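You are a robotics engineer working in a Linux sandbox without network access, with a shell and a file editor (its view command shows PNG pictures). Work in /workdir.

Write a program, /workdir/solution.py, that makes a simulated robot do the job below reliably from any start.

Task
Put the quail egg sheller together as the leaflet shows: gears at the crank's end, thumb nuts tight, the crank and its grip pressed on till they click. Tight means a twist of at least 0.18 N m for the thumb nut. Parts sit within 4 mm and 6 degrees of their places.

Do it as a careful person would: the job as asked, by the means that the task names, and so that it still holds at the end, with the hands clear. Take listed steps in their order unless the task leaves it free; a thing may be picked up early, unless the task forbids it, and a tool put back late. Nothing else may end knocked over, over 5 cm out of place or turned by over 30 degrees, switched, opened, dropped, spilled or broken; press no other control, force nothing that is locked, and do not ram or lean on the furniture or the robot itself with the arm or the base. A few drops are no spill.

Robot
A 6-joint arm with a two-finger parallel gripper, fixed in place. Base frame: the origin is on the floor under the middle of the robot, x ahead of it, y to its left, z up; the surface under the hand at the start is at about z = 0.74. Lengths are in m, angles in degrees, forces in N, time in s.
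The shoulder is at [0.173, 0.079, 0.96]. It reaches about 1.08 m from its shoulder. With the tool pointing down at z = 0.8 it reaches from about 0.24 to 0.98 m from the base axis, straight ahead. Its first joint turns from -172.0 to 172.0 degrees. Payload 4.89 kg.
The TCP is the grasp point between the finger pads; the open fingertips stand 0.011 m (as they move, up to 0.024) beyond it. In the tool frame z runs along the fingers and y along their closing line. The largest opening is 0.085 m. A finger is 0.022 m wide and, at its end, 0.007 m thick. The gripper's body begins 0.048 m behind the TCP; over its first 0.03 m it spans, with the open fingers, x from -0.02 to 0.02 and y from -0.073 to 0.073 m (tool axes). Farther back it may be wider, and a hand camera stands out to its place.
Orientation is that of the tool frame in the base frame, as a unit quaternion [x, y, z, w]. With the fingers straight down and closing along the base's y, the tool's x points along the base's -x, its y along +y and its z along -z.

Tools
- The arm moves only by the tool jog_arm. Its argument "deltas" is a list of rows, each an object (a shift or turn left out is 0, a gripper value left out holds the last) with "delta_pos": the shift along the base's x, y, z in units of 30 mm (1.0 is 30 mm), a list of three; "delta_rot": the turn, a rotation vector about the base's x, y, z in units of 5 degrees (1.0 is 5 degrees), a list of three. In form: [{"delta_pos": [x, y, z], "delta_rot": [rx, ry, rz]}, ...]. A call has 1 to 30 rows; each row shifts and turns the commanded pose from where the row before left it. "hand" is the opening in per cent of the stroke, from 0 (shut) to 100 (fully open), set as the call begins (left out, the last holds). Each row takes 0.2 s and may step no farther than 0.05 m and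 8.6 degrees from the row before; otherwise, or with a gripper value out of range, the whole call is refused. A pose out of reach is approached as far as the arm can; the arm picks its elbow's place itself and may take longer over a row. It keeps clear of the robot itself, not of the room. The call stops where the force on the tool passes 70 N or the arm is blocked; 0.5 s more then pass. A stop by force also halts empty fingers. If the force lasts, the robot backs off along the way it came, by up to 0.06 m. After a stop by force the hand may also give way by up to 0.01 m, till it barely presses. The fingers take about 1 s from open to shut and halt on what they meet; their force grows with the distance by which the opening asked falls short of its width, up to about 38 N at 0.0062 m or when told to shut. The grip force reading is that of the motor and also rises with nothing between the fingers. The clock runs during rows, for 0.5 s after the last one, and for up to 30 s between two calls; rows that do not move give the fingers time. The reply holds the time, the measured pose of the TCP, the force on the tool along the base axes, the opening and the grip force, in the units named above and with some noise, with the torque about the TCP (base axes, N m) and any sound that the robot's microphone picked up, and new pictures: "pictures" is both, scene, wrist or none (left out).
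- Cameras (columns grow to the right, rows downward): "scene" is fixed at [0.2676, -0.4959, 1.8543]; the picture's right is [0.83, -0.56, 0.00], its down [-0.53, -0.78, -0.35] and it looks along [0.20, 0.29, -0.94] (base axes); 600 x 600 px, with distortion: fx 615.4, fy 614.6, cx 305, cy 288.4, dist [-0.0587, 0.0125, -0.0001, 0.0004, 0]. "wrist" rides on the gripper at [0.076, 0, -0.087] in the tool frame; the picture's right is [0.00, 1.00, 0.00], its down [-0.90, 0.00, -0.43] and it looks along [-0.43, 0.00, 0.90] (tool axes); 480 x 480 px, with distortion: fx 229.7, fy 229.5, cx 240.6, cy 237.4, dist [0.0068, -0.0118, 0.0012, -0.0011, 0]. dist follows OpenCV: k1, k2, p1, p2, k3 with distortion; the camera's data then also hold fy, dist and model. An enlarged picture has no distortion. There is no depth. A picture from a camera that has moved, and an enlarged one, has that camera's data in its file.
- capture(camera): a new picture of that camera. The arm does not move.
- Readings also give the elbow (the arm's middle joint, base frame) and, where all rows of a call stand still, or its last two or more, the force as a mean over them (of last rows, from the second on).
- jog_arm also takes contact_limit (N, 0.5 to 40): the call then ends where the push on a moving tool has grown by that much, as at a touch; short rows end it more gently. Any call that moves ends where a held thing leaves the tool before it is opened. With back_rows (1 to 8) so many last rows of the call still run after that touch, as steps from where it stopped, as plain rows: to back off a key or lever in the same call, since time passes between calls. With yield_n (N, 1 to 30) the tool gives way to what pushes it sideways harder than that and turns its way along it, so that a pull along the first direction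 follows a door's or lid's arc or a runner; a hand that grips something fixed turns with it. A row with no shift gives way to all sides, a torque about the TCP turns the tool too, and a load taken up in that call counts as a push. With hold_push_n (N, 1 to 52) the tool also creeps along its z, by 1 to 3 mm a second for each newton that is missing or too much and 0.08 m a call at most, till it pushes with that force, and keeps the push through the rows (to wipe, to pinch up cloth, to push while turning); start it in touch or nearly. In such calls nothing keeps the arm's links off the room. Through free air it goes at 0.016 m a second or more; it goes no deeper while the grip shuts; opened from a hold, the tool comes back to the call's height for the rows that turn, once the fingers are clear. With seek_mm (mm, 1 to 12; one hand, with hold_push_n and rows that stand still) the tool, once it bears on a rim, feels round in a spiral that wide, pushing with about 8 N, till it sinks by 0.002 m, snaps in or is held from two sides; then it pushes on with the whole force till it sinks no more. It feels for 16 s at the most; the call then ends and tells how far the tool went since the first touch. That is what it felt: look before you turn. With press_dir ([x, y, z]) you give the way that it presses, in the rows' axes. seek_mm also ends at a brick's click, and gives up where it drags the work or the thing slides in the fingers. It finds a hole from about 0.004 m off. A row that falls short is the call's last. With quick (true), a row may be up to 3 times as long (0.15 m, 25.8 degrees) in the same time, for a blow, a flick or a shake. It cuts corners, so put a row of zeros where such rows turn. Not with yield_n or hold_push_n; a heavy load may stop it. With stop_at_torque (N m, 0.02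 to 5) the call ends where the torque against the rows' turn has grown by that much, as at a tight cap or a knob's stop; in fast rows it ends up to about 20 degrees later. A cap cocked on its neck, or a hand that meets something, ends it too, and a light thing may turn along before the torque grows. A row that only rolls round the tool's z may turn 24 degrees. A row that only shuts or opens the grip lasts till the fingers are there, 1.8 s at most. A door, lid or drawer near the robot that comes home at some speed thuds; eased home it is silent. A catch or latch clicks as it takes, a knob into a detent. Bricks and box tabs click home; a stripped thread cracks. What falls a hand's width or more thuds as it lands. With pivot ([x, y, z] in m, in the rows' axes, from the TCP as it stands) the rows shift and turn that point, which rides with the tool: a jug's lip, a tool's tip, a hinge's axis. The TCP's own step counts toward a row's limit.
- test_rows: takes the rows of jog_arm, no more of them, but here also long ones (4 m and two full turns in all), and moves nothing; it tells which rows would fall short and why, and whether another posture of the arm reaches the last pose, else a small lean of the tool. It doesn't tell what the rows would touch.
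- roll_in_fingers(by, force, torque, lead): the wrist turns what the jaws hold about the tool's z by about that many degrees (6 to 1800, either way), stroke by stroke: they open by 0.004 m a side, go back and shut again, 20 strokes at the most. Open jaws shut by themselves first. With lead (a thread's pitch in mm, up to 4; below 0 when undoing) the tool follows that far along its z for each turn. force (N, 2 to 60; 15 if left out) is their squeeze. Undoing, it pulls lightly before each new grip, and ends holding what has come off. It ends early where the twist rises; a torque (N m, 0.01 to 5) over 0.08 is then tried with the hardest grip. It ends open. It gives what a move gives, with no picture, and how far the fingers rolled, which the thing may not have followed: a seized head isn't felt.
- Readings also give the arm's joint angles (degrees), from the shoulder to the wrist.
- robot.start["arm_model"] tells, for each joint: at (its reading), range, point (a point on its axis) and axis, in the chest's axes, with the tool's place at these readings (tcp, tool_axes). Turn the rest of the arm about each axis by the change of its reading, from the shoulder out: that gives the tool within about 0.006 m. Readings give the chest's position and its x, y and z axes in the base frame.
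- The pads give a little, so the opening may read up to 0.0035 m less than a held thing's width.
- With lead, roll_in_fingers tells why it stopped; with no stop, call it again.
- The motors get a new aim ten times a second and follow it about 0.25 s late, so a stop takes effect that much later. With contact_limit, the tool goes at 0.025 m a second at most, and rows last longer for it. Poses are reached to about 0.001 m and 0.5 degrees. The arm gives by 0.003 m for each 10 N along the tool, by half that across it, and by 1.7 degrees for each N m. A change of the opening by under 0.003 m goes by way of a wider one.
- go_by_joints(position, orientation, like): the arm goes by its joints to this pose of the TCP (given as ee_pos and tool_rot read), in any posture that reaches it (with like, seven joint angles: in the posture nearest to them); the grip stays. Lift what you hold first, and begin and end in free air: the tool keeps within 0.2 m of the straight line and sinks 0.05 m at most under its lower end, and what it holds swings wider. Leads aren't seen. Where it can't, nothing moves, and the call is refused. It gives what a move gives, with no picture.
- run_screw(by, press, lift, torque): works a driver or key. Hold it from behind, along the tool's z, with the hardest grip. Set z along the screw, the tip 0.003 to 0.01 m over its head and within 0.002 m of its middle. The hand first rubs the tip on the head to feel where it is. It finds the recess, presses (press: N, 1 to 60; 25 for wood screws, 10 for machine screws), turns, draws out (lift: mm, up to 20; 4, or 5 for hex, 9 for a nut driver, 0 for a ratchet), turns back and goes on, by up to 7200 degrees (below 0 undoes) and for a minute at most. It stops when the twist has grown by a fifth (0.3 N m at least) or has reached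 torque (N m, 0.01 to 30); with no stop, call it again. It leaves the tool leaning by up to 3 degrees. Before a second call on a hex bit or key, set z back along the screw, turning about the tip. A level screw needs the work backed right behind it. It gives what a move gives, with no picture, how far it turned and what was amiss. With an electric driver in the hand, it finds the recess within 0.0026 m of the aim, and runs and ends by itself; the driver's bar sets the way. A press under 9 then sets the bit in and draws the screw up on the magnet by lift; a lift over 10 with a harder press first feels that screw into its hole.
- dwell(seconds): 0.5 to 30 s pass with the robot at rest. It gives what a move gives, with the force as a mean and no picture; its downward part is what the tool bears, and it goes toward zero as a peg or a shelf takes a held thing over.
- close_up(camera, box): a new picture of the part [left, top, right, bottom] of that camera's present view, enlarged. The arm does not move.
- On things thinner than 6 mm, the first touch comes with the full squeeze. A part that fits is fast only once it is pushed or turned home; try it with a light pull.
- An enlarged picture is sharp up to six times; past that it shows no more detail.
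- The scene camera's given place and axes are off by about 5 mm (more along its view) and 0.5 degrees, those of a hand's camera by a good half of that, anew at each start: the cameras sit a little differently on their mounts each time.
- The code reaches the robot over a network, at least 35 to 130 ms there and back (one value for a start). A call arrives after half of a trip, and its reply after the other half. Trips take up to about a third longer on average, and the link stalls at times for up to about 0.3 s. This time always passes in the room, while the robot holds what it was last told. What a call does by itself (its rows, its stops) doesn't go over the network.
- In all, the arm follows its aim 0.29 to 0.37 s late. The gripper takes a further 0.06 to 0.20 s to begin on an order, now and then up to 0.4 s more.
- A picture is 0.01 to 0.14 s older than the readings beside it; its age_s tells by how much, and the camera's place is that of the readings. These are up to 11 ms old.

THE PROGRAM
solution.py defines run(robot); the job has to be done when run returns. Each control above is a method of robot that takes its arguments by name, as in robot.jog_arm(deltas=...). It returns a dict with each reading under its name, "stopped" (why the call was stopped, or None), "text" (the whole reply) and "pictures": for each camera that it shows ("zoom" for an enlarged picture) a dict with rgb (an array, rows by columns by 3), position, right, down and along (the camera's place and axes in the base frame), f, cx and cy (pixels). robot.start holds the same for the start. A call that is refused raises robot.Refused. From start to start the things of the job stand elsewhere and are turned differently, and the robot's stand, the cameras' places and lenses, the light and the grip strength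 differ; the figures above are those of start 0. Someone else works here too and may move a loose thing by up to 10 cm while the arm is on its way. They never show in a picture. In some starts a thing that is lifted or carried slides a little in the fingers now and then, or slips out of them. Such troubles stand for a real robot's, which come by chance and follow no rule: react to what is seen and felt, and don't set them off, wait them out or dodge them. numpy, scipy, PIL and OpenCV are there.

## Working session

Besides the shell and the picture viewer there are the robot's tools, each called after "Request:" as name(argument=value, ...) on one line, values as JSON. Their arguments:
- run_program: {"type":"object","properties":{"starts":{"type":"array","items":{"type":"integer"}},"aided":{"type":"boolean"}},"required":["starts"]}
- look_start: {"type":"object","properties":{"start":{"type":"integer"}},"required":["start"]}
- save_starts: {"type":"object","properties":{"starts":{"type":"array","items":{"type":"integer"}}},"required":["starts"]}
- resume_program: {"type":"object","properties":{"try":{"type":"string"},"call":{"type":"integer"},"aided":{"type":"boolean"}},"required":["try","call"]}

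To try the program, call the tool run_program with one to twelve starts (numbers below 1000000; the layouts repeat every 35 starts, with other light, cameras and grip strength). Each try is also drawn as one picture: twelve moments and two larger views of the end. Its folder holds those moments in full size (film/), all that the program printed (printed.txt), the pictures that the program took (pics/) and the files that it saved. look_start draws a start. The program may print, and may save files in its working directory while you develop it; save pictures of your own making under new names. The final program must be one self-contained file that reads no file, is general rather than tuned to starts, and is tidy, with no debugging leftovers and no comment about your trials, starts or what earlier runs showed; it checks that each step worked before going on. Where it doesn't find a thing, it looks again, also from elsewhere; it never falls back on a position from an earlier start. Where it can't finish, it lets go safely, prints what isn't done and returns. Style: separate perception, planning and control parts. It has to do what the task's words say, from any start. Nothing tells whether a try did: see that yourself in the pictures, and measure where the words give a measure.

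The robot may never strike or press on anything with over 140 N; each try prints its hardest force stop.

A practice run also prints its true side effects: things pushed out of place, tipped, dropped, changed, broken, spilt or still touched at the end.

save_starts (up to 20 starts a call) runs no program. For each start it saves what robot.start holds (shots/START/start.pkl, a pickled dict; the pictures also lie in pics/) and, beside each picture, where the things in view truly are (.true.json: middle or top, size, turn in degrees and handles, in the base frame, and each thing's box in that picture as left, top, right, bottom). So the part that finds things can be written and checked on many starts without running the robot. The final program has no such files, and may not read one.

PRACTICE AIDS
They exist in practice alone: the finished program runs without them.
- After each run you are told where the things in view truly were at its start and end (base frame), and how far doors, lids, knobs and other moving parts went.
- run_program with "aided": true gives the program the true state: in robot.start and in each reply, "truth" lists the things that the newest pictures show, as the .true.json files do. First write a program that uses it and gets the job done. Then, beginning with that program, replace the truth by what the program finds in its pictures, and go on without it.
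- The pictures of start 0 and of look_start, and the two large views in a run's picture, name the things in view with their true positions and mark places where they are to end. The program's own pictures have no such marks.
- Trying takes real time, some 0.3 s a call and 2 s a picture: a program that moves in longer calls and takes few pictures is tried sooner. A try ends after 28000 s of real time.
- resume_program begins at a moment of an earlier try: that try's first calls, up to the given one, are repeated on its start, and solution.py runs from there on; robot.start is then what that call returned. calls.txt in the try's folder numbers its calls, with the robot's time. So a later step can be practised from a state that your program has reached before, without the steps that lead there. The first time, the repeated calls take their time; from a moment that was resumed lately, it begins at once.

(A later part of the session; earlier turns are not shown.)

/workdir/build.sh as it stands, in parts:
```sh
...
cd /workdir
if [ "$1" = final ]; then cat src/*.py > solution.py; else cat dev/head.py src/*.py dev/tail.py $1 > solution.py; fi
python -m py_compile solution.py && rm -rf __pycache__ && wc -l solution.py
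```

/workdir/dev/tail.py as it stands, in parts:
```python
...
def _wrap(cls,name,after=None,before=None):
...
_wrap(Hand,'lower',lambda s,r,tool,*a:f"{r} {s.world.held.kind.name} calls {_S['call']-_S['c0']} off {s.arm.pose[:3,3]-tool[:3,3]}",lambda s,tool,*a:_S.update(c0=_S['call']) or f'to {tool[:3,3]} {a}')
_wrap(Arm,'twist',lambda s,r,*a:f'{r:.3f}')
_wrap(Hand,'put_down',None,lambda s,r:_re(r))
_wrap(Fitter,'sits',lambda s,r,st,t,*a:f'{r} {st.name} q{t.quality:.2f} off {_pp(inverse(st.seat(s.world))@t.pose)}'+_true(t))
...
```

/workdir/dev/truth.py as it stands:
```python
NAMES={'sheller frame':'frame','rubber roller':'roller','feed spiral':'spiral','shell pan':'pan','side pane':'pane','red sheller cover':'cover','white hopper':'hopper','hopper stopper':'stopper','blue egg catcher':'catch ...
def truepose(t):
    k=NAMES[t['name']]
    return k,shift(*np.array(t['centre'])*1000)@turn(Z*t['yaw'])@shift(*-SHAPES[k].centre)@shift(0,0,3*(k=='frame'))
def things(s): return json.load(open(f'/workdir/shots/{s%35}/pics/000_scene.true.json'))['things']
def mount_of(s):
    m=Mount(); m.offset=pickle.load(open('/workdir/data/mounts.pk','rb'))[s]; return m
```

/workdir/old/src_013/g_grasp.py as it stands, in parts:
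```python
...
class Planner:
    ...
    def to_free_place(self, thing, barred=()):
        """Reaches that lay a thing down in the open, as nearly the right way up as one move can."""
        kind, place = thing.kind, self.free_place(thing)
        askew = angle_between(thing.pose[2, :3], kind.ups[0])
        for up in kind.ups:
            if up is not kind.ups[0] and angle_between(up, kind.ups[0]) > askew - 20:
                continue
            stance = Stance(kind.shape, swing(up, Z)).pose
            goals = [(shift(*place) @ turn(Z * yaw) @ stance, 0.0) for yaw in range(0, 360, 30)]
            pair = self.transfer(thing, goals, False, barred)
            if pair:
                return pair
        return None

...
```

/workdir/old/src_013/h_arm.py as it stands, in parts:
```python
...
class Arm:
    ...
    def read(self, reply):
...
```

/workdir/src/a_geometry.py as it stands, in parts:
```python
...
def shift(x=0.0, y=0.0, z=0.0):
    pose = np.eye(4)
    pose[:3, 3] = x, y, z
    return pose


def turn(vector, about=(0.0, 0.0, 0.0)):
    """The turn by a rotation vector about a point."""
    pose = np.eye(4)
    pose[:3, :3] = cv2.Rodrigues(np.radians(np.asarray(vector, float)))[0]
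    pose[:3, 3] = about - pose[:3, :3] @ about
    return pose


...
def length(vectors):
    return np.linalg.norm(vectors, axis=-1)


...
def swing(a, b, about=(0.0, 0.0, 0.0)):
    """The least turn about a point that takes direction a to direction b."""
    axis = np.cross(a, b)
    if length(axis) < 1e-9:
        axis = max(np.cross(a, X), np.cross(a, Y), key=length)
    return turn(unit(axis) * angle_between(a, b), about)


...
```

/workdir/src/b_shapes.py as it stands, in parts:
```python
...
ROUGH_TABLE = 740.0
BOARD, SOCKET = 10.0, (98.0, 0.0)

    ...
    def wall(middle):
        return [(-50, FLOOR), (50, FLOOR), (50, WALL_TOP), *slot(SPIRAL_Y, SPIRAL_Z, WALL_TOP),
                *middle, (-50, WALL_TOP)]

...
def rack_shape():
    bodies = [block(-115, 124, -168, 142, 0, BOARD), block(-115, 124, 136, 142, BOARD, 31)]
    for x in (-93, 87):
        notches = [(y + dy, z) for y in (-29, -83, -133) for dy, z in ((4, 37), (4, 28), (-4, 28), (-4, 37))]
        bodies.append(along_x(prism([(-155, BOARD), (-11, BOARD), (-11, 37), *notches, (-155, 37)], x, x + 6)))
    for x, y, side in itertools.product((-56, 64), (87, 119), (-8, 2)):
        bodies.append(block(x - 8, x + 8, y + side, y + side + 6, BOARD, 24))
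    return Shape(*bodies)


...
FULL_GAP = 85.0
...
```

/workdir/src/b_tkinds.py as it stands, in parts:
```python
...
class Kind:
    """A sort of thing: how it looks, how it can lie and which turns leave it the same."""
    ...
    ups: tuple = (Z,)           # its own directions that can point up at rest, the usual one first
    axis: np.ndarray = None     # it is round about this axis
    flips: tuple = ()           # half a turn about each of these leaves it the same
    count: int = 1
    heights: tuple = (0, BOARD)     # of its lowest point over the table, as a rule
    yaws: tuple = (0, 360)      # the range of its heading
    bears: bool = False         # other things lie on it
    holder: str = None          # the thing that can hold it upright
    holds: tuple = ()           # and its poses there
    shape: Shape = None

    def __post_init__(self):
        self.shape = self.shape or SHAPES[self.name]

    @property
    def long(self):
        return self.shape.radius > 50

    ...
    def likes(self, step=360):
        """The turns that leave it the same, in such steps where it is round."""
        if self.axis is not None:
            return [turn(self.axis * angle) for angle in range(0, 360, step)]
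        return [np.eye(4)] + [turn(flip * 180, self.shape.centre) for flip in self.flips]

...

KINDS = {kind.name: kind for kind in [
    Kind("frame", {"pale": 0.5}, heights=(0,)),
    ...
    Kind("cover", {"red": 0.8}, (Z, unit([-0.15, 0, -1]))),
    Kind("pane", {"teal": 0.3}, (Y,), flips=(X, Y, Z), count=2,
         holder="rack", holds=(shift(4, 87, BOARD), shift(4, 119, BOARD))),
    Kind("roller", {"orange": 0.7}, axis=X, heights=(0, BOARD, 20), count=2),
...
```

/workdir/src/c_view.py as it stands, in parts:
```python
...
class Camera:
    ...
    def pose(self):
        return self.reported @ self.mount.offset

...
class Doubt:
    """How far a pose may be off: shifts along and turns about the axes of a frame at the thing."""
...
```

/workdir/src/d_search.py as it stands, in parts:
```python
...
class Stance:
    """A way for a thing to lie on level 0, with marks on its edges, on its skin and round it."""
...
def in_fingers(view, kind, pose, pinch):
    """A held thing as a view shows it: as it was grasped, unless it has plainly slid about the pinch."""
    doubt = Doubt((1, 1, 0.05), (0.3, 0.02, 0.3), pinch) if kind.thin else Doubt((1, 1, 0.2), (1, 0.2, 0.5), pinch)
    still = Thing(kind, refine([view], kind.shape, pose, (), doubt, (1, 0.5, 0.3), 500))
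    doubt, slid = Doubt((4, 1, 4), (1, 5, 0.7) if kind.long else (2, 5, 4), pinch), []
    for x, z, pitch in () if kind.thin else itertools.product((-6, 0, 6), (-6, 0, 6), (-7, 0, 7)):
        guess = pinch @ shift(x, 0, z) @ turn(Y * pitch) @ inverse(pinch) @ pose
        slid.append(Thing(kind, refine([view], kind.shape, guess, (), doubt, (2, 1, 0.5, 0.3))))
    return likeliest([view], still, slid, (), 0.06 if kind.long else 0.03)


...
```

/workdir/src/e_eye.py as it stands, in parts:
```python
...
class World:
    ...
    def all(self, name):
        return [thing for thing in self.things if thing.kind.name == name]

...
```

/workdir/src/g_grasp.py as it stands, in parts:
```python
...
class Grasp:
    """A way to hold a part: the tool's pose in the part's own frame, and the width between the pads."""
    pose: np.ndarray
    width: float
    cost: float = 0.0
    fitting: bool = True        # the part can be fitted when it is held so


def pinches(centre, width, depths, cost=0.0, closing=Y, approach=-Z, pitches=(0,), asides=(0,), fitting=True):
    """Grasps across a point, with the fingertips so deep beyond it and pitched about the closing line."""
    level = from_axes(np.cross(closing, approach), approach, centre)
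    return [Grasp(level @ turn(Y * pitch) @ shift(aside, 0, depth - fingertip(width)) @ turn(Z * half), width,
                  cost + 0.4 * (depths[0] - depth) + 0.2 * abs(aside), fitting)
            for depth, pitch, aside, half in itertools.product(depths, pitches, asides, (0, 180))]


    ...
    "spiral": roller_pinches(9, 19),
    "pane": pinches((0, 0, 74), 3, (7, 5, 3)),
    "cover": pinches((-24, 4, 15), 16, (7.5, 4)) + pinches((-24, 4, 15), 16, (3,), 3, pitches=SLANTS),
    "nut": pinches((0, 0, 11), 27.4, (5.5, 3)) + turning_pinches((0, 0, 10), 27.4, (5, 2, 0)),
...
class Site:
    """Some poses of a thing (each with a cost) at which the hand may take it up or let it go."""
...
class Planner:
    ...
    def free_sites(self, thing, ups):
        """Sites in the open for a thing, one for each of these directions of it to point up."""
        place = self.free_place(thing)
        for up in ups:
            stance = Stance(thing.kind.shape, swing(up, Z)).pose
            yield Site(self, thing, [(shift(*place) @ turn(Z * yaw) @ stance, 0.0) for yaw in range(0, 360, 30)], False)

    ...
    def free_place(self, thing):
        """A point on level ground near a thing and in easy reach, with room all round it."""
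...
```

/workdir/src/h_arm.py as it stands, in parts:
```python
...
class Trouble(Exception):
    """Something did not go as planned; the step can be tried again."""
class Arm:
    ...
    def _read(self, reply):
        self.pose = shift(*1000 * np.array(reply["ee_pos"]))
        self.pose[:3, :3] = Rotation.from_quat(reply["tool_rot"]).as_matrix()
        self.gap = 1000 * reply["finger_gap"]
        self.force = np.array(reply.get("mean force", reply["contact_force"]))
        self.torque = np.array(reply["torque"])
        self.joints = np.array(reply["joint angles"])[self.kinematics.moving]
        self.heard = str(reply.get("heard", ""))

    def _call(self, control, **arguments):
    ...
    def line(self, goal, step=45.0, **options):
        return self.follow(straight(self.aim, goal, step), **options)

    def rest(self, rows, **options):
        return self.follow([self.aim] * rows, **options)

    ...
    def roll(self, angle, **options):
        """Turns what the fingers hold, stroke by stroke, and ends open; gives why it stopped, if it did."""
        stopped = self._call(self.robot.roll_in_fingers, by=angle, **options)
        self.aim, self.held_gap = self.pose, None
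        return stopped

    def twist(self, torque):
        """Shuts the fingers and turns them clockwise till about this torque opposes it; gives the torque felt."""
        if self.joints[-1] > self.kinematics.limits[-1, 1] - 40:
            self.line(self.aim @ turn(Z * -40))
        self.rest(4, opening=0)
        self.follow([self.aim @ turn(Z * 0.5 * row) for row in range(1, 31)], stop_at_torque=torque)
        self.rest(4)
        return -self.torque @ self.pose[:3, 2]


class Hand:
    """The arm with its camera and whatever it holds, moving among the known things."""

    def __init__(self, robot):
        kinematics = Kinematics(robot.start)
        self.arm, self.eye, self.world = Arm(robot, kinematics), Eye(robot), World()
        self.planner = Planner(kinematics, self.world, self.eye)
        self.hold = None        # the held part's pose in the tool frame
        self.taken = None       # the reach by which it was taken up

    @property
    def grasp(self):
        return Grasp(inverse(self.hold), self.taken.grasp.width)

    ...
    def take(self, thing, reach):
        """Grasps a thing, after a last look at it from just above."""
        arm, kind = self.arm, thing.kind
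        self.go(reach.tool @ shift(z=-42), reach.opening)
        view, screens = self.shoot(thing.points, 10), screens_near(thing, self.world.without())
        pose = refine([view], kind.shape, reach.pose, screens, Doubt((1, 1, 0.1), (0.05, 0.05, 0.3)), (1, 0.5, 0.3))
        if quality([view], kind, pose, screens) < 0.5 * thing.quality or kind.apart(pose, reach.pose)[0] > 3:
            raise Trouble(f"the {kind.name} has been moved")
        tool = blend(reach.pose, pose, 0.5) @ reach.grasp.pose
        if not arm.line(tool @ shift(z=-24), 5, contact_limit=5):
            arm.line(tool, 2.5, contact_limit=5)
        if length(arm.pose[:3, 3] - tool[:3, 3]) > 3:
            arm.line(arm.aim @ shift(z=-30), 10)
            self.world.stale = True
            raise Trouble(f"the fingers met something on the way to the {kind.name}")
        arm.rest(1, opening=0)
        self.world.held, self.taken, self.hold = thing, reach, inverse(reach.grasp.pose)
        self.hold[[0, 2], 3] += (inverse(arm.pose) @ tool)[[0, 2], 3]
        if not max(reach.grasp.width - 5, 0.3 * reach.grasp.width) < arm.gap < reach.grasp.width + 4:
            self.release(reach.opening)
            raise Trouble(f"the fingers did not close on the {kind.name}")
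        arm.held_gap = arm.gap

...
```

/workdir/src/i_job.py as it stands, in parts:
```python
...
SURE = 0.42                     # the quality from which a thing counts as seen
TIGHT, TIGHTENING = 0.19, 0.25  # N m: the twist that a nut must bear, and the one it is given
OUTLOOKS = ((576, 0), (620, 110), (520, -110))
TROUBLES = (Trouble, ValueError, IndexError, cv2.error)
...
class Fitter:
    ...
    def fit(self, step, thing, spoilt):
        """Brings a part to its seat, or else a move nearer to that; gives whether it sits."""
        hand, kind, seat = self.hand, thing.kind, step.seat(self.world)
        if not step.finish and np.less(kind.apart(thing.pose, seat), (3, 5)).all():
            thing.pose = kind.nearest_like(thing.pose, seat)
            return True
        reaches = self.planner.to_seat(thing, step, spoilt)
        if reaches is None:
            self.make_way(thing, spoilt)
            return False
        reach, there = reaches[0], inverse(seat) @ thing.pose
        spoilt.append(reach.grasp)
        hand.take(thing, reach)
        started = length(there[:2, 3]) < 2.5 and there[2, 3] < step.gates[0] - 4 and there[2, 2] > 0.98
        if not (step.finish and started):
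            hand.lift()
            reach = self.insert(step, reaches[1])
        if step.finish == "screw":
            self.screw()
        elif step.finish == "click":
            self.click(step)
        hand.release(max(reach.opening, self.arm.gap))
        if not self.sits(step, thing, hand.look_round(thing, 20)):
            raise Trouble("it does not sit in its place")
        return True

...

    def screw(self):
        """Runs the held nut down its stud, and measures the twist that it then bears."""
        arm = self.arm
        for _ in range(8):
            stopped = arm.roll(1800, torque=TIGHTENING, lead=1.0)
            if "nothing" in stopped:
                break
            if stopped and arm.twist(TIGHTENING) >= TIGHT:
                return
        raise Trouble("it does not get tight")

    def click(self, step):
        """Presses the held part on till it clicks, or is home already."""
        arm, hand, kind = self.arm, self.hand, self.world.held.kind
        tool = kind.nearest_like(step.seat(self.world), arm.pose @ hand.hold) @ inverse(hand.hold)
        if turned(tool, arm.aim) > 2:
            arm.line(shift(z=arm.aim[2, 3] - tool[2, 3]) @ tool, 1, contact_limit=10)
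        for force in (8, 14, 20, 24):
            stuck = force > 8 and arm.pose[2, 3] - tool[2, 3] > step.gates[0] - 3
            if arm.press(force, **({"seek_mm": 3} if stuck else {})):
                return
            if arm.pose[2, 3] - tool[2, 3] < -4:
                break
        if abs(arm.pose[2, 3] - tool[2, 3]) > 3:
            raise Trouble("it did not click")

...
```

```bash
cd /workdir && cat src/c_view.py
```

```text
# ==================================================================================================
# Perception: pictures, and fitting shapes to their edges
# ==================================================================================================

class Mount:
    """How the hand camera truly sits against the pose that it reports."""

    def __init__(self):
        self.offset = np.eye(4)


class Camera:
    """A camera without distortion, and the screens (meshes) known to stand before it."""

    def __init__(self, reported, f, middle, size, mount, screens):
        self.reported, self.mount, self.screens = reported, mount, list(screens)
        self.f, self.middle, self.size = f, np.array(middle), np.array(size)

    @property
    def pose(self):
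        return self.reported @ self.mount.offset

    def project(self, points):
        local = apply(inverse(self.pose), points)
        return local[..., :2] / np.maximum(local[..., 2:], 1.0) * self.f + self.middle

    def pixel_size(self, point):
        return max(apply(inverse(self.pose), point)[2], 20.0) / self.f

    def contains(self, pixels, margin=3):
        return np.all((pixels > margin) & (pixels < self.size - 1 - margin), axis=-1)

    def behind(self, points, triangles, slack=0.6):
        """Which of the points lie behind any of the triangles."""
        eye = self.pose[:3, 3]
        hidden = np.zeros(len(points), bool)
        if not len(points):
            return hidden
        pixels, outlines = self.project(points), self.project(triangles)
        near = np.all((outlines.max(1) > pixels.min(0)) & (outlines.min(1) < pixels.max(0)), axis=1)
        if not near.any():
            return hidden
        spokes = np.moveaxis(triangles[near] - eye, 1, 0)
        walls = np.cross(spokes[[1, 2, 0]], spokes[[2, 0, 1]])
        volume = (spokes[0] * walls[0]).sum(1)
        facing = volume < -1e-3
        rays = points - eye
        rays = (rays * (1 - slack / length(rays))[:, None]).astype(np.float32)
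        u, v, w = (walls[:, facing] / volume[facing, None]).astype(np.float32) @ rays.T
        return ((np.minimum(np.minimum(u, v), w) >= 0) & (u + v + w > 1)).any(0)

    def shows(self, points, screens=()):
        """Which of the points are in the picture with nothing known before them."""
        shown = self.contains(self.project(points))
        for triangles in [*self.screens, *screens]:
            shown[shown] = ~self.behind(points[shown], triangles)
        return shown


class View(Camera):
    """One picture with its camera."""

    def __init__(self, picture, mount, screens):
        self.rgb = np.asarray(picture["rgb"], np.uint8)
        super().__init__(from_axes(picture["right"], picture["along"], 1000 * np.array(picture["position"])),
                         picture["f"], (picture["cx"], picture["cy"]), self.rgb.shape[1::-1], mount, screens)
        self.tones = np.sqrt(cv2.GaussianBlur(self.rgb.astype(np.float32), (0, 0), 0.8) + 12.0) * 22.0

    def unscreened(self):
        """A mask of the pixels that no screen covers."""
        mask = np.ones(self.rgb.shape[:2], np.uint8)
        for triangles in self.screens:
            for outline in np.clip(self.project(triangles), -9000, 9000).astype(np.int32):
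                cv2.fillConvexPoly(mask, outline, 0)
        return cv2.erode(mask, np.ones((9, 9), np.uint8), borderValue=0).astype(np.float32)


def sample(image, pixels):
    """An image's values at an array of places (rows by columns by 2)."""
    pixels = np.asarray(pixels, np.float32)
    return cv2.remap(image, pixels[..., 0], pixels[..., 1], cv2.INTER_LINEAR,
                     borderMode=cv2.BORDER_REPLICATE)


def likeness(rgb, colours):
    """How well, from 0 to 1, each pixel has each of these COLOURS."""
    red, green, blue = np.moveaxis(rgb, -1, 0).astype(np.float32, order="C") + 6
    measures = np.log(red / green), np.log(blue / green), np.maximum(np.maximum(red, green), blue) / 261
    inside = {colour: np.min([np.minimum(measure - low, high - measure)
                              for measure, (low, high) in zip(measures, COLOURS[colour])], axis=0)
              for colour in colours}
    return {colour: np.clip(0.5 + depth / 0.08, 0, 1) for colour, depth in inside.items()}


def outline(camera, shape, pose, screens, count):
    """About so many points on the edges that a shape shows to a camera, and their directions."""
    eye = apply(inverse(pose), camera.pose[:3, 3])
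    facing = np.einsum("esk,ek->es", shape.edge_sides, eye - shape.edges[:, 0]) > 0
    edges = shape.edges[(facing[:, 0] != facing[:, 1]) | shape.sharp & facing.any(1) | shape.open]
    ends = np.cumsum(length(edges[:, 1] - edges[:, 0]))
    places = (np.arange(8 * count) + 0.5) / (8 * count) * ends[-1]
    which = np.searchsorted(ends, places)
    tangents = unit(edges[which, 1] - edges[which, 0])
    points = edges[which, 1] - tangents * (ends[which] - places)[:, None]
    kept = np.flatnonzero(camera.contains(camera.project(apply(pose, points))))
    kept = thinned(kept, 1.5 * count)
    kept = kept[camera.shows(apply(pose, points[kept]), [apply(pose, shape.triangles), *screens])]
    return points[kept], tangents[kept]


class Trace:
    """Points on a shape's edges in a view, each with the picture's strongest edges beside it."""

    def __init__(self, view, pose, points, tangents, spread):
        self.view, self.points, self.tangents = view, points, tangents
        self.pixels = view.project(apply(pose, points))
        tangents = unit(view.project(apply(pose, points + 0.1 * tangents)) - self.pixels)
        self.normals = tangents[:, ::-1] * (1, -1)
        self.spread = np.clip(spread / view.pixel_size(apply(pose, points.mean(0))), 0.9, 25)
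        reach = int(3 * self.spread) + 3
        steps = np.arange(-reach, reach + 1)
        line = self.pixels[:, None] + self.normals[:, None] * steps[:, None]
        before, on, after = (sample(view.tones, line + tangents[:, None] * side) for side in (-2, 0, 2))
        mean = (before + on + after) / 3
        across = length(mean[:, 2:] - mean[:, :-2]) / 2
        along = length(after - before)[:, 2:-2] / 4
        left, peak, right = across[:, :-2], across[:, 1:-1], across[:, 2:]
        is_peak = (peak > left) & (peak >= right) & (peak > 1.5 * along)
        offsets = steps[2:-2] + 0.5 * (right - left) / np.maximum(2 * peak - left - right, 1e-3)
        strengths = np.where(is_peak, peak ** 2 / (peak ** 2 + 5.0 ** 2), 0.0)
        best = np.argsort(-strengths, axis=1)[:, :5]
        self.offsets = np.take_along_axis(np.where(is_peak, offsets, 0.0), best, 1)
        self.strengths = np.take_along_axis(strengths, best, 1)

    def match(self, pose):
        """For each point, how many pixels off the picture's edge lies, and how sure that match is."""
        moved = ((self.view.project(apply(pose, self.points)) - self.pixels) * self.normals).sum(1)
        gaps = self.offsets - moved[:, None]
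        weights = self.strengths * np.exp(-0.5 * (gaps / self.spread) ** 2)
        return (weights ** 2 * gaps).sum(1) / ((weights ** 2).sum(1) + 1e-9), weights.max(1)

    def slopes(self, pose, centre):
        """How far each point's picture moves across its edge with the pose, and with the mount."""
        camera = self.view.pose
        world = apply(pose, self.points)
        local = apply(inverse(camera), world)
        outward = (self.normals * local[:, :2]).sum(1) / local[:, 2]
        by_local = np.column_stack([self.normals, -outward]) * (self.view.f / local[:, 2:])
        by_world = by_local @ camera[:3, :3].T
        return np.column_stack([by_world, np.radians(np.cross(world - centre, by_world)),
                                -by_local, -np.radians(np.cross(local, by_local))])


def traces_of(views, shape, pose, screens, spread, count):
    outlines = [(view, *outline(view, shape, pose, screens, count)) for view in views]
    return [Trace(view, pose, points, tangents, spread) for view, points, tangents in outlines
            if len(points) > 8]


@dataclass
class Doubt:
    """How far a pose may be off: shifts along and turns about the axes of a frame at the thing."""
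    shifts: tuple = (20, 20, 20)
    turns: tuple = (20, 20, 20)
    frame: np.ndarray = None


LEVEL = Doubt((20, 20, 0.1), (0.02, 0.02, 20))


def refine(views, shape, pose, screens=(), doubt=Doubt(), spreads=(2, 1, 0.5, 0.3), count=300, mount=None):
    """Moves a shape, and the camera's mount if given, till its edges lie on those in the pictures."""
    frame = shift(*apply(pose, shape.centre)) if doubt.frame is None else doubt.frame
    axes = np.kron(np.eye(4), frame[:3, :3])
    leeway = np.r_[doubt.shifts, doubt.turns, np.repeat([4, 0.5] if mount else [1e-4, 1e-4], 3)]
    stiffness = axes @ np.diag(leeway ** -2.0) @ axes.T
    centre, travelled = frame[:3, 3], np.zeros(12)
    for spread in spreads:
        traces = traces_of(views, shape, pose, screens, spread, count)
        for _ in range(12):
            normal, pull = stiffness.copy(), -stiffness @ travelled
            for trace in traces:
                gaps, weights = trace.match(pose)
                slopes = trace.slopes(pose, centre)
                weighted = slopes.T * weights * (100 / count / trace.spread ** 2)
                normal += weighted @ slopes
                pull += weighted @ gaps
            step = 1.3 * np.linalg.solve(normal, pull)
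            pose = shift(*step[:3]) @ turn(step[3:6], centre) @ pose
            centre, travelled = centre + step[:3], travelled + step
            if mount:
                mount.offset = mount.offset @ shift(*step[6:9]) @ turn(step[9:])
            if np.abs(step).max() < 0.03 * spread:
                break
    return pose


def support(views, shape, pose, screens=(), spread=0.5, count=300):
    """The share of a shape's visible edges, lengthwise and crosswise, that the pictures bear out."""
    traces = traces_of(views, shape, pose, screens, spread, count)
    if not traces:
        return 0.0
    weights = np.concatenate([trace.match(pose)[1] for trace in traces])
    tangents = np.concatenate([trace.tangents for trace in traces])
    lengthwise = np.abs(tangents[:, np.ptp(shape.corners, axis=0).argmax()]) > 0.7
    overall = weights.sum() / max(len(weights), count / 8)
    return np.sqrt(np.prod([(weights[way].sum() + 5 * overall) / (way.sum() + 5) for way in (lengthwise, ~lengthwise)]))
```

```bash
cd /workdir && ls runs/014_start34 && ls shots | tr '\n' ' ' && cat dev/lib.py dev/mock.py tmp/show.py && grep -n "= first pane" -A8 runs/014_start12/log.txt | cut -c1-100
```

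```text
calls.txt
film
film.png
log.txt
pics
printed.txt
solution.py
v
0 1 10 11 12 13 14 15 16 17 18 19 2 20 21 22 23 24 25 26 27 28 29 3 30 31 32 33 34 4 5 6 7 8 9 import glob,pickle,sys,os,json,time
for _f in sorted(glob.glob('/workdir/src/*.py')): exec(compile(open(_f).read(),_f,'exec'))
np.set_printoptions(precision=2,suppress=True,linewidth=160)
def loadv(f,mount,screens=()):
    v=View(list(pickle.load(open(f,'rb'))['pictures'].values())[0],mount,screens); v.name=os.path.basename(f)[:-4]; return v
def draw(v,items,scale=1.0,crop=None,count=500):
    im=np.ascontiguousarray(v.rgb[:,:,::-1].astype(np.uint8)); o=np.zeros(2); s=scale
    if crop is not None:
        P=v.project(apply(items[0][1],items[0][0].corners)); c=(P.min(0)+P.max(0))/2; h=(P.max(0)-P.min(0)).max()*0.6+4; o=c-h; s=crop/(2*h); size=(crop,crop)
    else: size=(int(im.shape[1]*s),int(im.shape[0]*s))
    im=cv2.warpAffine(im,np.array([[s,0,-o[0]*s],[0,s,-o[1]*s]]),size,flags=cv2.INTER_CUBIC)
    for k,(sh,T) in enumerate(items):
        for p in (v.project(apply(T,outline(v,sh,T,(),count)[0]))-o)*s:
            x,y=int(round(p[0])),int(round(p[1]))
            if 0<=x<size[0] and 0<=y<size[1]: im[y,x]=(0,255,0)
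    im=np.ascontiguousarray(im[::-1,::-1]); cv2.putText(im,getattr(v,'name',''),(3,14),0,0.45,(0,255,255),1)
    return im
def sheet(ims,W=1900,out='/workdir/tmp/m.png'):
    x=y=h=mx=0; C=np.zeros((6000,W,3),np.uint8)
    for im in ims:
        if x+im.shape[1]>W: x=0;y+=h+2;h=0
        C[y:y+im.shape[0],x:x+im.shape[1]]=im; x+=im.shape[1]+2; h=max(h,im.shape[0]); mx=max(mx,x)
    cv2.imwrite(out,C[:y+h,:mx])
def pp(T): return f'{T[:3,3]} yaw {heading(T[:3,0]):.2f} z{T[:3,2]*57.3}'
def fitdims(build,params,free,groups,stages=(1,.5,.3,.3),crease=32,verbose=True,zprior=None):
    """joint fit of shared dims and one pose per group. groups: list of [views,T,doubt6]"""
    params=dict(params); n=len(free); T0=[g[1].copy() for g in groups]
    for sp in stages:
        tri=np.concatenate(build(**params)); sh=Shape(tri,crease=crease)
        dtri=[(np.concatenate(build(**{**params,k:params[k]+0.01}))-tri)/0.01 for k in free]
        E=np.concatenate([tri[:,[0,1]],tri[:,[1,2]],tri[:,[2,0]]]); dE=[np.concatenate([d[:,[0,1]],d[:,[1,2]],d[:,[2,0]]]) for d in dtri]
        TR=[traces_of(g[0],sh,g[1],(),sp,400) for g in groups]
        for t in sum(TR,[]):
            d=E[:,1]-E[:,0]; s=np.clip(np.einsum('pek,ek->pe',t.points[:,None]-E[:,0],d)/np.maximum((d*d).sum(1),1e-9),0,1)
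            e=length(E[:,0]+s[...,None]*d-t.points[:,None]).argmin(1); s=s[np.arange(len(e)),e][:,None]
            t.D=np.array([q[e,0]*(1-s)+q[e,1]*s for q in dE]).reshape(len(free),len(e),3)
        for it in range(10):
            N=n+6*len(groups); H=np.eye(N)*1e-1; gr=np.zeros(N); W=[]
            for k,(g,traces) in enumerate(zip(groups,TR)):
                idx=np.r_[0:n,n+6*k:n+6*k+6]; T=g[1]
                for t in traces:
                    r,w=t.match(T); J=t.slopes(T,T[:3,3])[:,:6]; J=np.c_[np.einsum('fpk,pk->pf',t.D,J[:,:3]@T[:3,:3]),J]; W.append(w); w=w/t.spread**2
                    H[np.ix_(idx,idx)]+=J.T@(J*w[:,None]); gr[idx]+=J.T@(w*r)
                pw=1/np.array(g[2],float)**2; dev=np.r_[T[:3,3]-T0[k][:3,3],rotation_vector(T@inverse(T0[k]))]; H[idx[n:],idx[n:]]+=pw; gr[idx[n:]]-=pw*dev
            x=np.linalg.solve(H,gr)
            for k,g in enumerate(groups): st=x[n+6*k:]; g[1]=shift(*st[:3])@turn(st[3:6],g[1][:3,3])@g[1]
            for k,dv in zip(free,x): params[k]+=dv
            for t in sum(TR,[]): t.points=t.points+np.einsum('f,fpk->pk',x[:n],t.D)
    if verbose: print('support',np.concatenate(W).mean().round(2),{k:round(float(params[k]),2) for k in free})
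    return params
SETS=(35,36,37,38,49,51,52,53,56,58,60,68)
def loadset(s,mount=None,only=None):
    D=pickle.load(open(f'/workdir/data/v{s}.pkl','rb')); mount=mount or Mount(); out={}
    for n,d in D.items():
        if only and not any(o in n for o in only): continue
        p=dict(d['picture']); p['rgb']=cv2.imdecode(p['rgb'],1)
        v=View(p,mount,[apply(d['tool'],hand_triangles(d['gap']))]); v.name=f'{s}:{n}'; v.tool=d['tool']; out[n]=v
    return out
def lv(run,n,mount=None):
    run=glob.glob(f'/workdir/runs/{run}')[0]
    d=pickle.load(open(f'{run}/v/{n}.pkl','rb'))
    if mount is None: mount=Mount(); mount.offset=d['mount']
    R=d['reported']; v=View(dict(rgb=cv2.imdecode(d['rgb'],1)[:,:,::-1].copy(),right=R[:3,0],along=R[:3,2],position=R[:3,3]/1000,f=d['f'],cx=d['middle'][0],cy=d['middle'][1]),mount,[s.astype(float) for s in d['screens']])
    v.name=f'{run.split("/")[-1][-3:]}:{n}'; v.d=d; return v
def lworld(v):
    w=World(); d=v.d['world']; w.table=d['table']
    for k,pose,q,seat,held in d['things']:
        t=Thing(KINDS[k],pose.copy(),q); w.things.append(t)
        if seat: w.seated[seat]=t
        if held: w.held=t; t.pose=v.d['tool']@v.d['hold']
    return w
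# crude kinematic stand-in, to run the control flow without the simulator
import sys,os,pickle,json,random
os.makedirs('/tmp/mock',exist_ok=True); os.chdir('/tmp/mock')
exec(open('/workdir/solution.py').read()); exec(open('/workdir/dev/truth.py').read())
_MAXT=99; _MAXCLOCK=1e9
S=int(sys.argv[1]); P=float(sys.argv[2]); random.seed(S)
refine=lambda views,shape,pose,*a,**k: pose.copy()
support=quality=lambda *a,**k: 0.1 if random.random()<P/4 else 0.7
def examine(views,t,*a):
    if t.kind.name!='sheller' and not t.quality: t=Thing(t.kind,next(x for x in mk() if x.kind is t.kind).pose)
    return Thing(t.kind,t.pose,0.1 if random.random()<P else 0.7)
def mk():
    W=[Thing(KINDS[truepose(t)[0]],truepose(t)[1],.7) for t in things(S)]
    return W+[Thing(KINDS['rack'],W[5].pose@shift(-4,-87,-10),.7),Thing(KINDS['board'],W[11].pose@shift(-98,0,-10),.7),Thing(KINDS['leaflet'],shift(W[11].pose[0,3]+175,-150,740)@turn(Z*-90),.7)]
def spot(chart,views,kind,known,*a): return [t for t in mk() if t.kind is kind and not any(o.kind is kind and length(o.centre-t.centre)<5 for o in known)]
def confirm(views,kind,g,*a): return [Thing(kind,g[0],.7)]
Scout.chart=lambda *a:None
class R:
    class Refused(Exception): pass
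    def __init__(s):
        s.start=pickle.load(open(f'/workdir/shots/{S}/start.pkl','rb')); s.K=Kinematics(s.start); s.j=s.K.zero.copy(); s.T=s.K.tool.copy(); s.T[:3,3]=np.array(s.start['ee_pos'])*1000; s.gap=85; s.t=0; s.F=[0,0,0]
    def rep(s,stopped=None,**k):
        j=np.zeros(7); j[s.K.moving]=s.j.round(1)
        return dict(stopped=stopped,text='',clock=s.t,ee_pos=s.T[:3,3]/1000,tool_rot=Rotation.from_matrix(s.T[:3,:3]).as_quat(),finger_gap=s.gap/1000,contact_force=s.F,torque=[0,0,.25],**{'joint angles':j},**k)
    def jog_arm(s,deltas,hand=None,**k):
        assert 1<=len(deltas)<=30; h=_S['hand']; s.t+=.5; s.F=[0,0,0]
        if hand is not None:
            f=sys._getframe()
            while f and f.f_code.co_name not in('take','twist'): f=f.f_back
            s.gap=hand*.85 if hand>0 else f.f_locals['reach'].grasp.width if 'reach' in f.f_locals else 27
        for d in deltas:
            p,r=np.array(d['delta_pos'])*30,np.array(d['delta_rot'])*5; assert length(p)<50 and length(r)<8.6,(p,r)
            s.T=shift(*p)@turn(r,s.T[:3,3])@s.T; s.t+=.2; j=s.K.solve(s.T,s.j)
            if j is None or (j<s.K.limits[:,0]).any() or (j>s.K.limits[:,1]).any(): log('BUG out of reach',j,s.T[:3,3])
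            else: s.j=j
            if k.get('contact_limit',9)<4.5 and random.random()<P/3: return s.rep('the force on the tool changed')
            if h.world.held and random.random()<P/60: s.gap=0; return s.rep('the held thing left the tool')
        if len(deltas)==4 and not k and hand is None and length(np.array(deltas[0]['delta_pos']))<.05: s.F=[random.gauss(0,1),random.gauss(0,1),3]
        if k.get('hold_push_n',0)>10:
            f=sys._getframe()
            while f.f_code.co_name!='click': f=f.f_back
            s.T=f.f_locals['tool'].copy()
        return s.rep(**({'heard':'snap'} if k.get('hold_push_n',0)>10 else {}))
    def roll_in_fingers(s,**k): s.gap=41; return s.rep('twist rose' if random.random()<.6 else None)
    def close_up(s,camera,box):
        C=s.T@CAMERA_IN_TOOL; z=480/(box[2]-box[0]); assert min(box)>=0 and max(box)<=480
        return dict(pictures={'zoom':dict(rgb=np.zeros((480,480,3),np.uint8),right=C[:3,0],along=C[:3,2],position=C[:3,3]/1000,f=229*z,cx=(240-box[0])*z,cy=(240-box[1])*z)})
run(R())
# usage: show.py run n n n [-o overlay]
exec(open('/workdir/dev/lib.py').read())
ims=[]; over='-o' in sys.argv; sc=1.0; run=None
for a in sys.argv[1:]:
    if a=='-o': continue
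    if a.startswith('s='): sc=float(a[2:]); continue
    if '_' in a: run=a; continue
    for n in (range(int(a.split('-')[0]),int(a.split('-')[1])+1) if '-' in a else [a]):
        v=lv(run,n); ims.append(draw(v,[(t.kind.shape,t.pose) for t in lworld(v).things if v.contains(v.project(t.points[:50])).any()] if over and v.d['world'] else [],sc))
sheet(ims,1930)
222:[173 313s cpu52] do ======== first pane
223-[174 316s cpu52]   . jog_ 10 [ -7.  341.2 -31.1] {'hand': 100.0} -> [745.  378.5 955.3] F [ 0.5 
224-[175 316s cpu52] take => view 64
225-[176 318s cpu52]   . jog_ 6 [ -64.4 -105.2   39.7] {'hand': 100.0} -> [680.3 272.3 994.7] F [-0.
226-[177 318s cpu52] take => view 65
227-[178 320s cpu52]   . jog_ 7 [123.  -65.7  -4.8] {'hand': 100.0} -> [802.5 209.3 990.9] F [-0.1 -
228-[179 320s cpu52] take => view 66
229-[179 320s cpu53] study => True pane q0.78 c[733.7 243.  789.8] yaw 95.3 up[ 0.  -0.  57.3] true-
230-[179 320s cpu53] to_seat => width 3 gcost 0.0 [733.7 243.  840.9] lean[ 0. -0.] yaw 95 open 21 r
```

```bash
cd /workdir && grep -n "= second pane" -A7 runs/014_start12/log.txt | grep view; python tmp/show.py s=1.3 -o 014_start12 74-76; cat runs/014_start34/printed.txt | head
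```

```text
263-[205 371s cpu55] take => view 74
265-[207 373s cpu55] take => view 75
267-[209 376s cpu55] take => view 76
```

View /workdir/tmp/m.png

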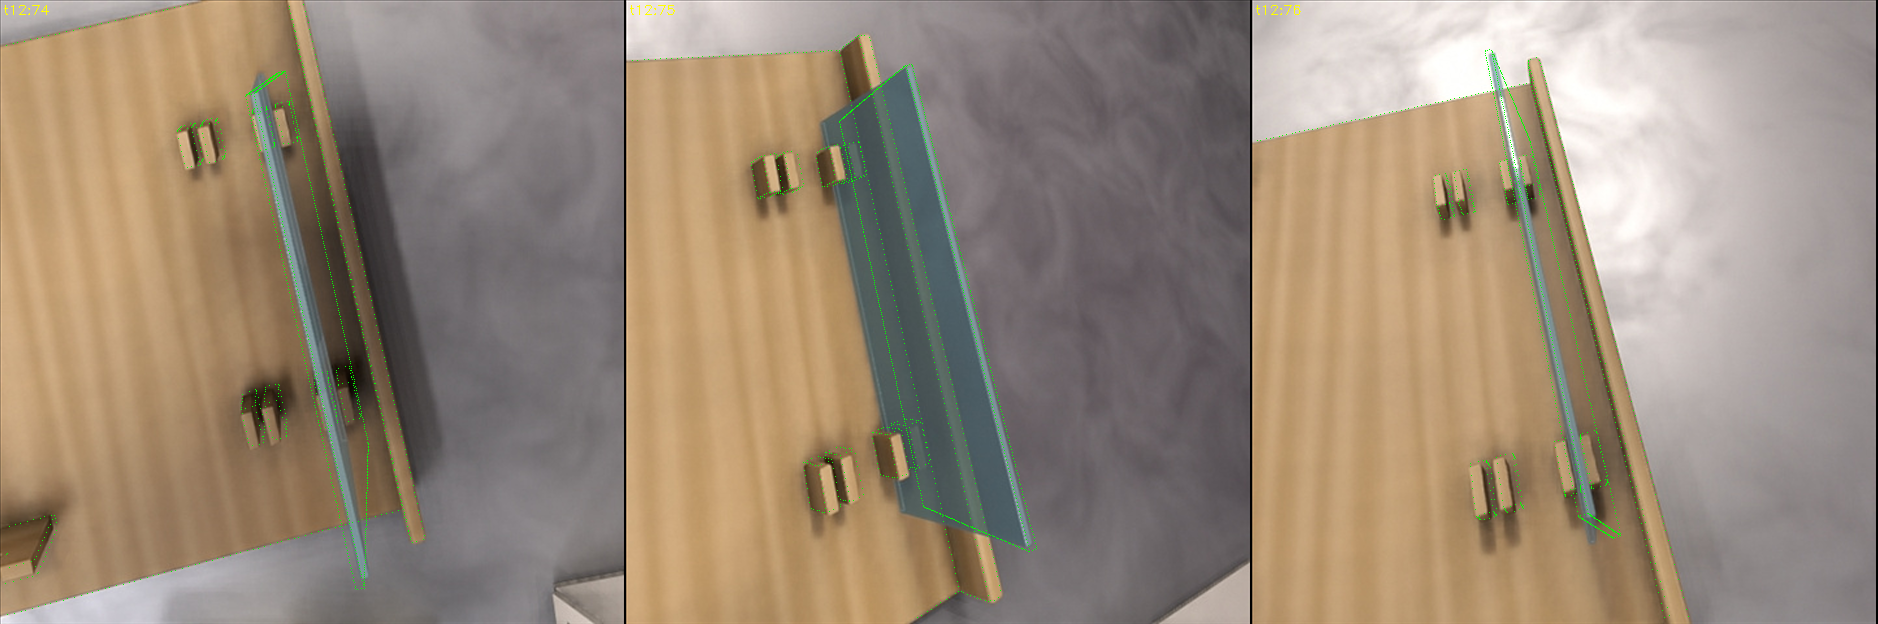

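```bash
cd /workdir && cp -r src old/src_014 && python - <<'E'
import re
def sub(f,a,b,n=1):
    s=open(f).read(); assert s.count(a)>=1,(f,a); open(f,'w').write(s.replace(a,b) if n==0 else s.replace(a,b,n))
k='src/b_tkinds.py'
sub(k,'''    holds: tuple = ()           # and its poses there
''','''    holds: tuple = ()           # its poses there
    props: tuple = ()           # and those of them in which it can be stood up again after a fall
''')
sub(k,'''    @property
    def thin(self):
        """Whether the hand camera sees only its edge when it is held."""
''','''    @property
    def thin(self):
''')
sub(k,'''KINDS = {kind''','''def on_end(*leans):
    """A pane's poses on the rack where it stands on a short edge between a clip and the back wall."""
    return tuple(shift(x, 132.1 - lean / 4.5, BOARD + 0.3) @ turn(X * -lean) @ turn(Y * -90) @ shift(82.9, 0, -40)
                 for lean in leans for x in CLIPS)


KINDS = {kind''')
sub(k,'''    Kind("pane", {"teal": 0.3}, (Y,), flips=(X, Y, Z), count=2,
         holder="rack", holds=(shift(4, 87, BOARD), shift(4, 119, BOARD))),''','''    Kind("pane", {"teal": 0.3}, (Y,), flips=(X, Y, Z), count=2, holder="rack",
         holds=(shift(4, 87, BOARD), shift(4, 119, BOARD), *on_end(12, 16)), props=on_end(8)),''')
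b='src/b_shapes.py'
sub(b,'BOARD, SOCKET = 10.0, (98.0, 0.0)','BOARD, SOCKET, CLIPS = 10.0, (98.0, 0.0), (-56.0, 64.0)')
sub(b,'itertools.product((-56, 64),','itertools.product(CLIPS,')
g='src/g_grasp.py'
sub(g,'''    "pane": pinches((0, 0, 74), 3, (7, 5, 3)),
''','''    "pane": (pinches((0, 0, 74), 3, (7, 5, 3)) + pinches((0, 0, 74), 3, (7, 4), 4, pitches=(32, 45))
             + [grasp for x in (0, 22) for grasp in pinches((x, 0, 40.1), 80, (4, -0.5), 4 + x / 5, -Z, Y,
                                                            (25, 40, 55), (11,), False)]),
''')
sub(g,'''    fitting: bool = True        # the part can be fitted when it is held so
''','''    fitting: bool = True        # the part can be fitted when it is held so

    @property
    def by_edges(self):
        """Whether it spans a flat-lying pane, which the fingertips must reach right down to the ground for."""
        return self.width > FULL_GAP - 10
''')
sub(g,'''        """Sites in the open for a thing, one for each of these directions of it to point up."""
        place = self.free_place(thing)
''','''        """Sites to lay a thing down at: propped up by its holder, and in the open with each of these directions up."""
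        kind, place = thing.kind, self.free_place(thing)
        for holder in self.world.all(kind.holder) if kind.props and ups else ():
            for prop in kind.props:
                yield Site(self, thing, [(holder.pose @ prop @ like, 0.0) for like in kind.likes()], False)
''')
sub(g,"stance = Stance(thing.kind.shape, swing(up, Z)).pose","stance = Stance(kind.shape, swing(up, Z)).pose")
d='src/d_search.py'
sub(d,'''    doubt = Doubt((1, 1, 0.05), (0.3, 0.02, 0.3), pinch) if kind.thin else''','''    edge_on = kind.thin and abs(pose[:3, 1] @ pinch[:3, 1]) > 0.9
    doubt = Doubt((1, 1, 0.05), (0.3, 0.02, 0.3), pinch) if edge_on else''')
sub(d,"in () if kind.thin else","in () if edge_on else")
h='src/h_arm.py'
s=open(h).read(); i=s.index('\n    def twist('); j=s.index('\n\nclass Hand'); open(h,'w').write(s[:i]+s[j:])
sub(h,'''        self.torque = np.array(reply["torque"])
''','')
sub(h,'''        self.heard = str(reply.get("heard", ""))
''','''        self.heard, self.rolled = str(reply.get("heard", "")), reply.get("fingers rolled", 0.0)
''')
sub(h,'''        arm.rest(1, opening=0)
        self.world.held''','''        if reach.grasp.by_edges and arm.line(shift(z=-7) @ arm.aim, 0.4, contact_limit=2.5):
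            arm.line(shift(z=1.2) @ arm.aim)
        arm.rest(1, opening=0)
        self.world.held''')
j='src/i_job.py'
sub(j,'''TIGHT, TIGHTENING = 0.19, 0.25  # N m: the twist that a nut must bear, and the one it is given
''','''TIGHTENING = 0.27               # N m: the twist given to a nut, which has to bear 0.18
PITCH = 1.0                     # of the studs' thread
''')
s=open(j).read(); a=s.index('    def screw('); b_=s.index('    def click(')
s=s[:a]+'''    def screw(self):
        """Runs the held nut down its stud, till a fresh grip with the tightening twist hardly turns it any more."""
        for _ in range(10):
            stopped = self.arm.roll(1800, torque=TIGHTENING, lead=PITCH)
            if "torque asked" in stopped and self.arm.rolled < 20:
                return
            if "nothing" in stopped:
                break
        raise Trouble("it does not get tight")

'''+s[b_:]
open(j,'w').write(s)
sub(j,"length(there[:2, 3]) < 2.5 and","length(there[:2, 3]) < 6 and")
sub('dev/tail.py',"_wrap(Arm,'twist',lambda s,r,*a:f'{r:.3f}')\n","")
E
cat dev/truth.py; cat tmp/pl.py
```

```text
NAMES={'sheller frame':'frame','rubber roller':'roller','feed spiral':'spiral','shell pan':'pan','side pane':'pane','red sheller cover':'cover','white hopper':'hopper','hopper stopper':'stopper','blue egg catcher':'catcher','worm shaft':'shaft','thumb nut':'nut','crank':'crank','red crank grip':'grip'}
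def truepose(t):
    k=NAMES[t['name']]
    return k,shift(*np.array(t['centre'])*1000)@turn(Z*t['yaw'])@shift(*-SHAPES[k].centre)@shift(0,0,3*(k=='frame'))
def things(s): return json.load(open(f'/workdir/shots/{s%35}/pics/000_scene.true.json'))['things']
def mount_of(s):
    m=Mount(); m.offset=pickle.load(open('/workdir/data/mounts.pk','rb'))[s]; return m
import os; os.environ['OPENBLAS_NUM_THREADS']='1'
exec(open('dev/lib.py').read()); exec(open('dev/truth.py').read()); cv2.setNumThreads(1)
np.set_printoptions(precision=0)
for s in map(int,sys.argv[1:]):
    th=things(s); w=World(); W=[Thing(KINDS[truepose(t)[0]],truepose(t)[1]) for t in th]
    w.things=W+[Thing(KINDS['rack'],W[5].pose@shift(-4,-87,-10)),Thing(KINDS['board'],W[11].pose@shift(-98,0,-10))]
    w.things.append(Thing(KINDS['leaflet'],shift(W[11].pose[0,3]+175,-150,740)@turn(Z*-90))); w.seated={'frame':W[0]}
    P=Planner(Kinematics(pickle.load(open(f'shots/{s%35}/start.pkl','rb'))),w,None)
    for st in leaflet_steps(1 if W[0].pose[0,1]>0 else -1):
        t=sorted(w.loose(st.kind),key=lambda t:t.centre[0])[0]; t0=time.time(); r=P.to_seat(t,st,())
        if len(sys.argv)==2 or not r or r[0].cost+r[1].cost+r[0].grasp.cost>11: print(s,st.name,r and f'w {r[0].grasp.width} g {r[0].grasp.cost:.1f} '+' -> '.join(f'z{x.pose[2,3]-740:.0f} lean {length(lean_and_yaw(x.tool)[0]):.0f} yaw {lean_and_yaw(x.tool)[1]:.0f} open {x.opening:.0f} cost {x.cost:.1f}' for x in r),f'{time.time()-t0:.1f}s',flush=True)
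        t.pose=st.seat(w); w.seated[st.name]=t
```

```bash
cd /workdir && awk '/= first nut/{f=1} f' runs/014_start13/log.txt | grep -v "  \. " | sed -e 's/ cpu[0-9]*\]/]/; s/  */ /g' | awk '/take => view/{v=$NF; next} {print v, $0}' | cut -c1-170 | head -24
```

```text
 [272 497s] do ======== first nut
96 [278 505s] study => True nut q0.80 c[ 459. -449.5 758.2] yaw -0.2 up[ 0. 0. 57.3] true-est [ 0. -0.5 -0.2] tilt 0 yaw -36.0
96 [278 505s] to_seat => width 27.4 gcost 0.0 [ 459. -449.5 779. ] lean[ 0. -0.] yaw -45 open 45 rise 0 cost 1.4 -> [ 707.7 -380.6 868.8] lean[-0. 0.] yaw -31 open 39 ris
99 [288 522s] track_sheller => moved 0.6 frame q0.63 c[ 668.9 -268.1 799.5] yaw -90.6 up[ 0. -0. 57.3] true-est [ 0.1 0.1 -2.5] tilt 0 yaw -91.0
100 [290 524s] look_at_held => nut q0.75 change [-0.2 0.4 0. ] r[0.1 0.1 0. ] true-est [ 0.1 -0.6 -0.1] tilt 0 yaw -22.0
100 [290 524s] line_up => True seat change [-0. 0.2 0. ] r[-0. -0. 0.]
100 [290 524s] lower to [ 707.6 -381.2 869.5] ((15.0, 7), 4, 9)
100 [292 531s] lower => True nut calls 2 off [0. 0.3 6.2]
100 [298 707s] twist => -0.089
100 [302 724s] twist => 0.038
100 [306 742s] twist => -0.007
100 [310 758s] twist => 0.047
100 [314 776s] twist => -0.099
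100 [318 793s] twist => -0.061
100 [318 793s] PRINT first nut: it does not get tight
103 [325 801s] examine 130 nut q0.88 c[ 828.9 -350.3 765.4] yaw 159.0 up[ 51.6 1.2 -24.9] true-est [-120.9 -30.7 82.6] tilt 0 yaw -59.0
106 [331 810s] study => True nut q0.66 c[ 825.1 -353.7 774.2] yaw 121.7 up[ 53.7 -11.3 -16.4] true-est [-117.1 -27.3 73.8] tilt 0 yaw -59.0
106 [331 810s] to_seat => None
106 [331 810s] to_free_place => None
106 [331 810s] PRINT first nut: there is no way to take hold of it
116 [348 837s] track_sheller => moved 0.4 frame q0.66 c[ 668.8 -268. 799.5] yaw -90.6 up[ 0. -0. 57.3] true-est [ 1.2 0. -2.5] tilt 0 yaw -91.0
119 [354 844s] track_sheller => moved 0.1 frame q0.65 c[ 668.9 -268. 799.5] yaw -90.6 up[ 0. -0. 57.3] true-est [ 1.1 0. -2.5] tilt 0 yaw -91.0
119 [354 844s] take_stock => frame 0.65 [ 669 -268 799]; leaflet 0.60 [ 884 -306 872]; rack 0.46 [588 32 758]; board 0.50 [ 602 -574 755]; cover 0.76 [ 668 -299 847]; pan
122 [360 853s] study => True nut q0.80 c[ 487.7 -539.3 759. ] yaw -41.9 up[ 0.3 0.6 57.3] true-est [ 0.3 -0.7 -1. ] tilt 0 yaw -90.0
```

```bash
cd /workdir && python tmp/show.py s=0.65 014_start13 101-106
```

```text
(no output)
```

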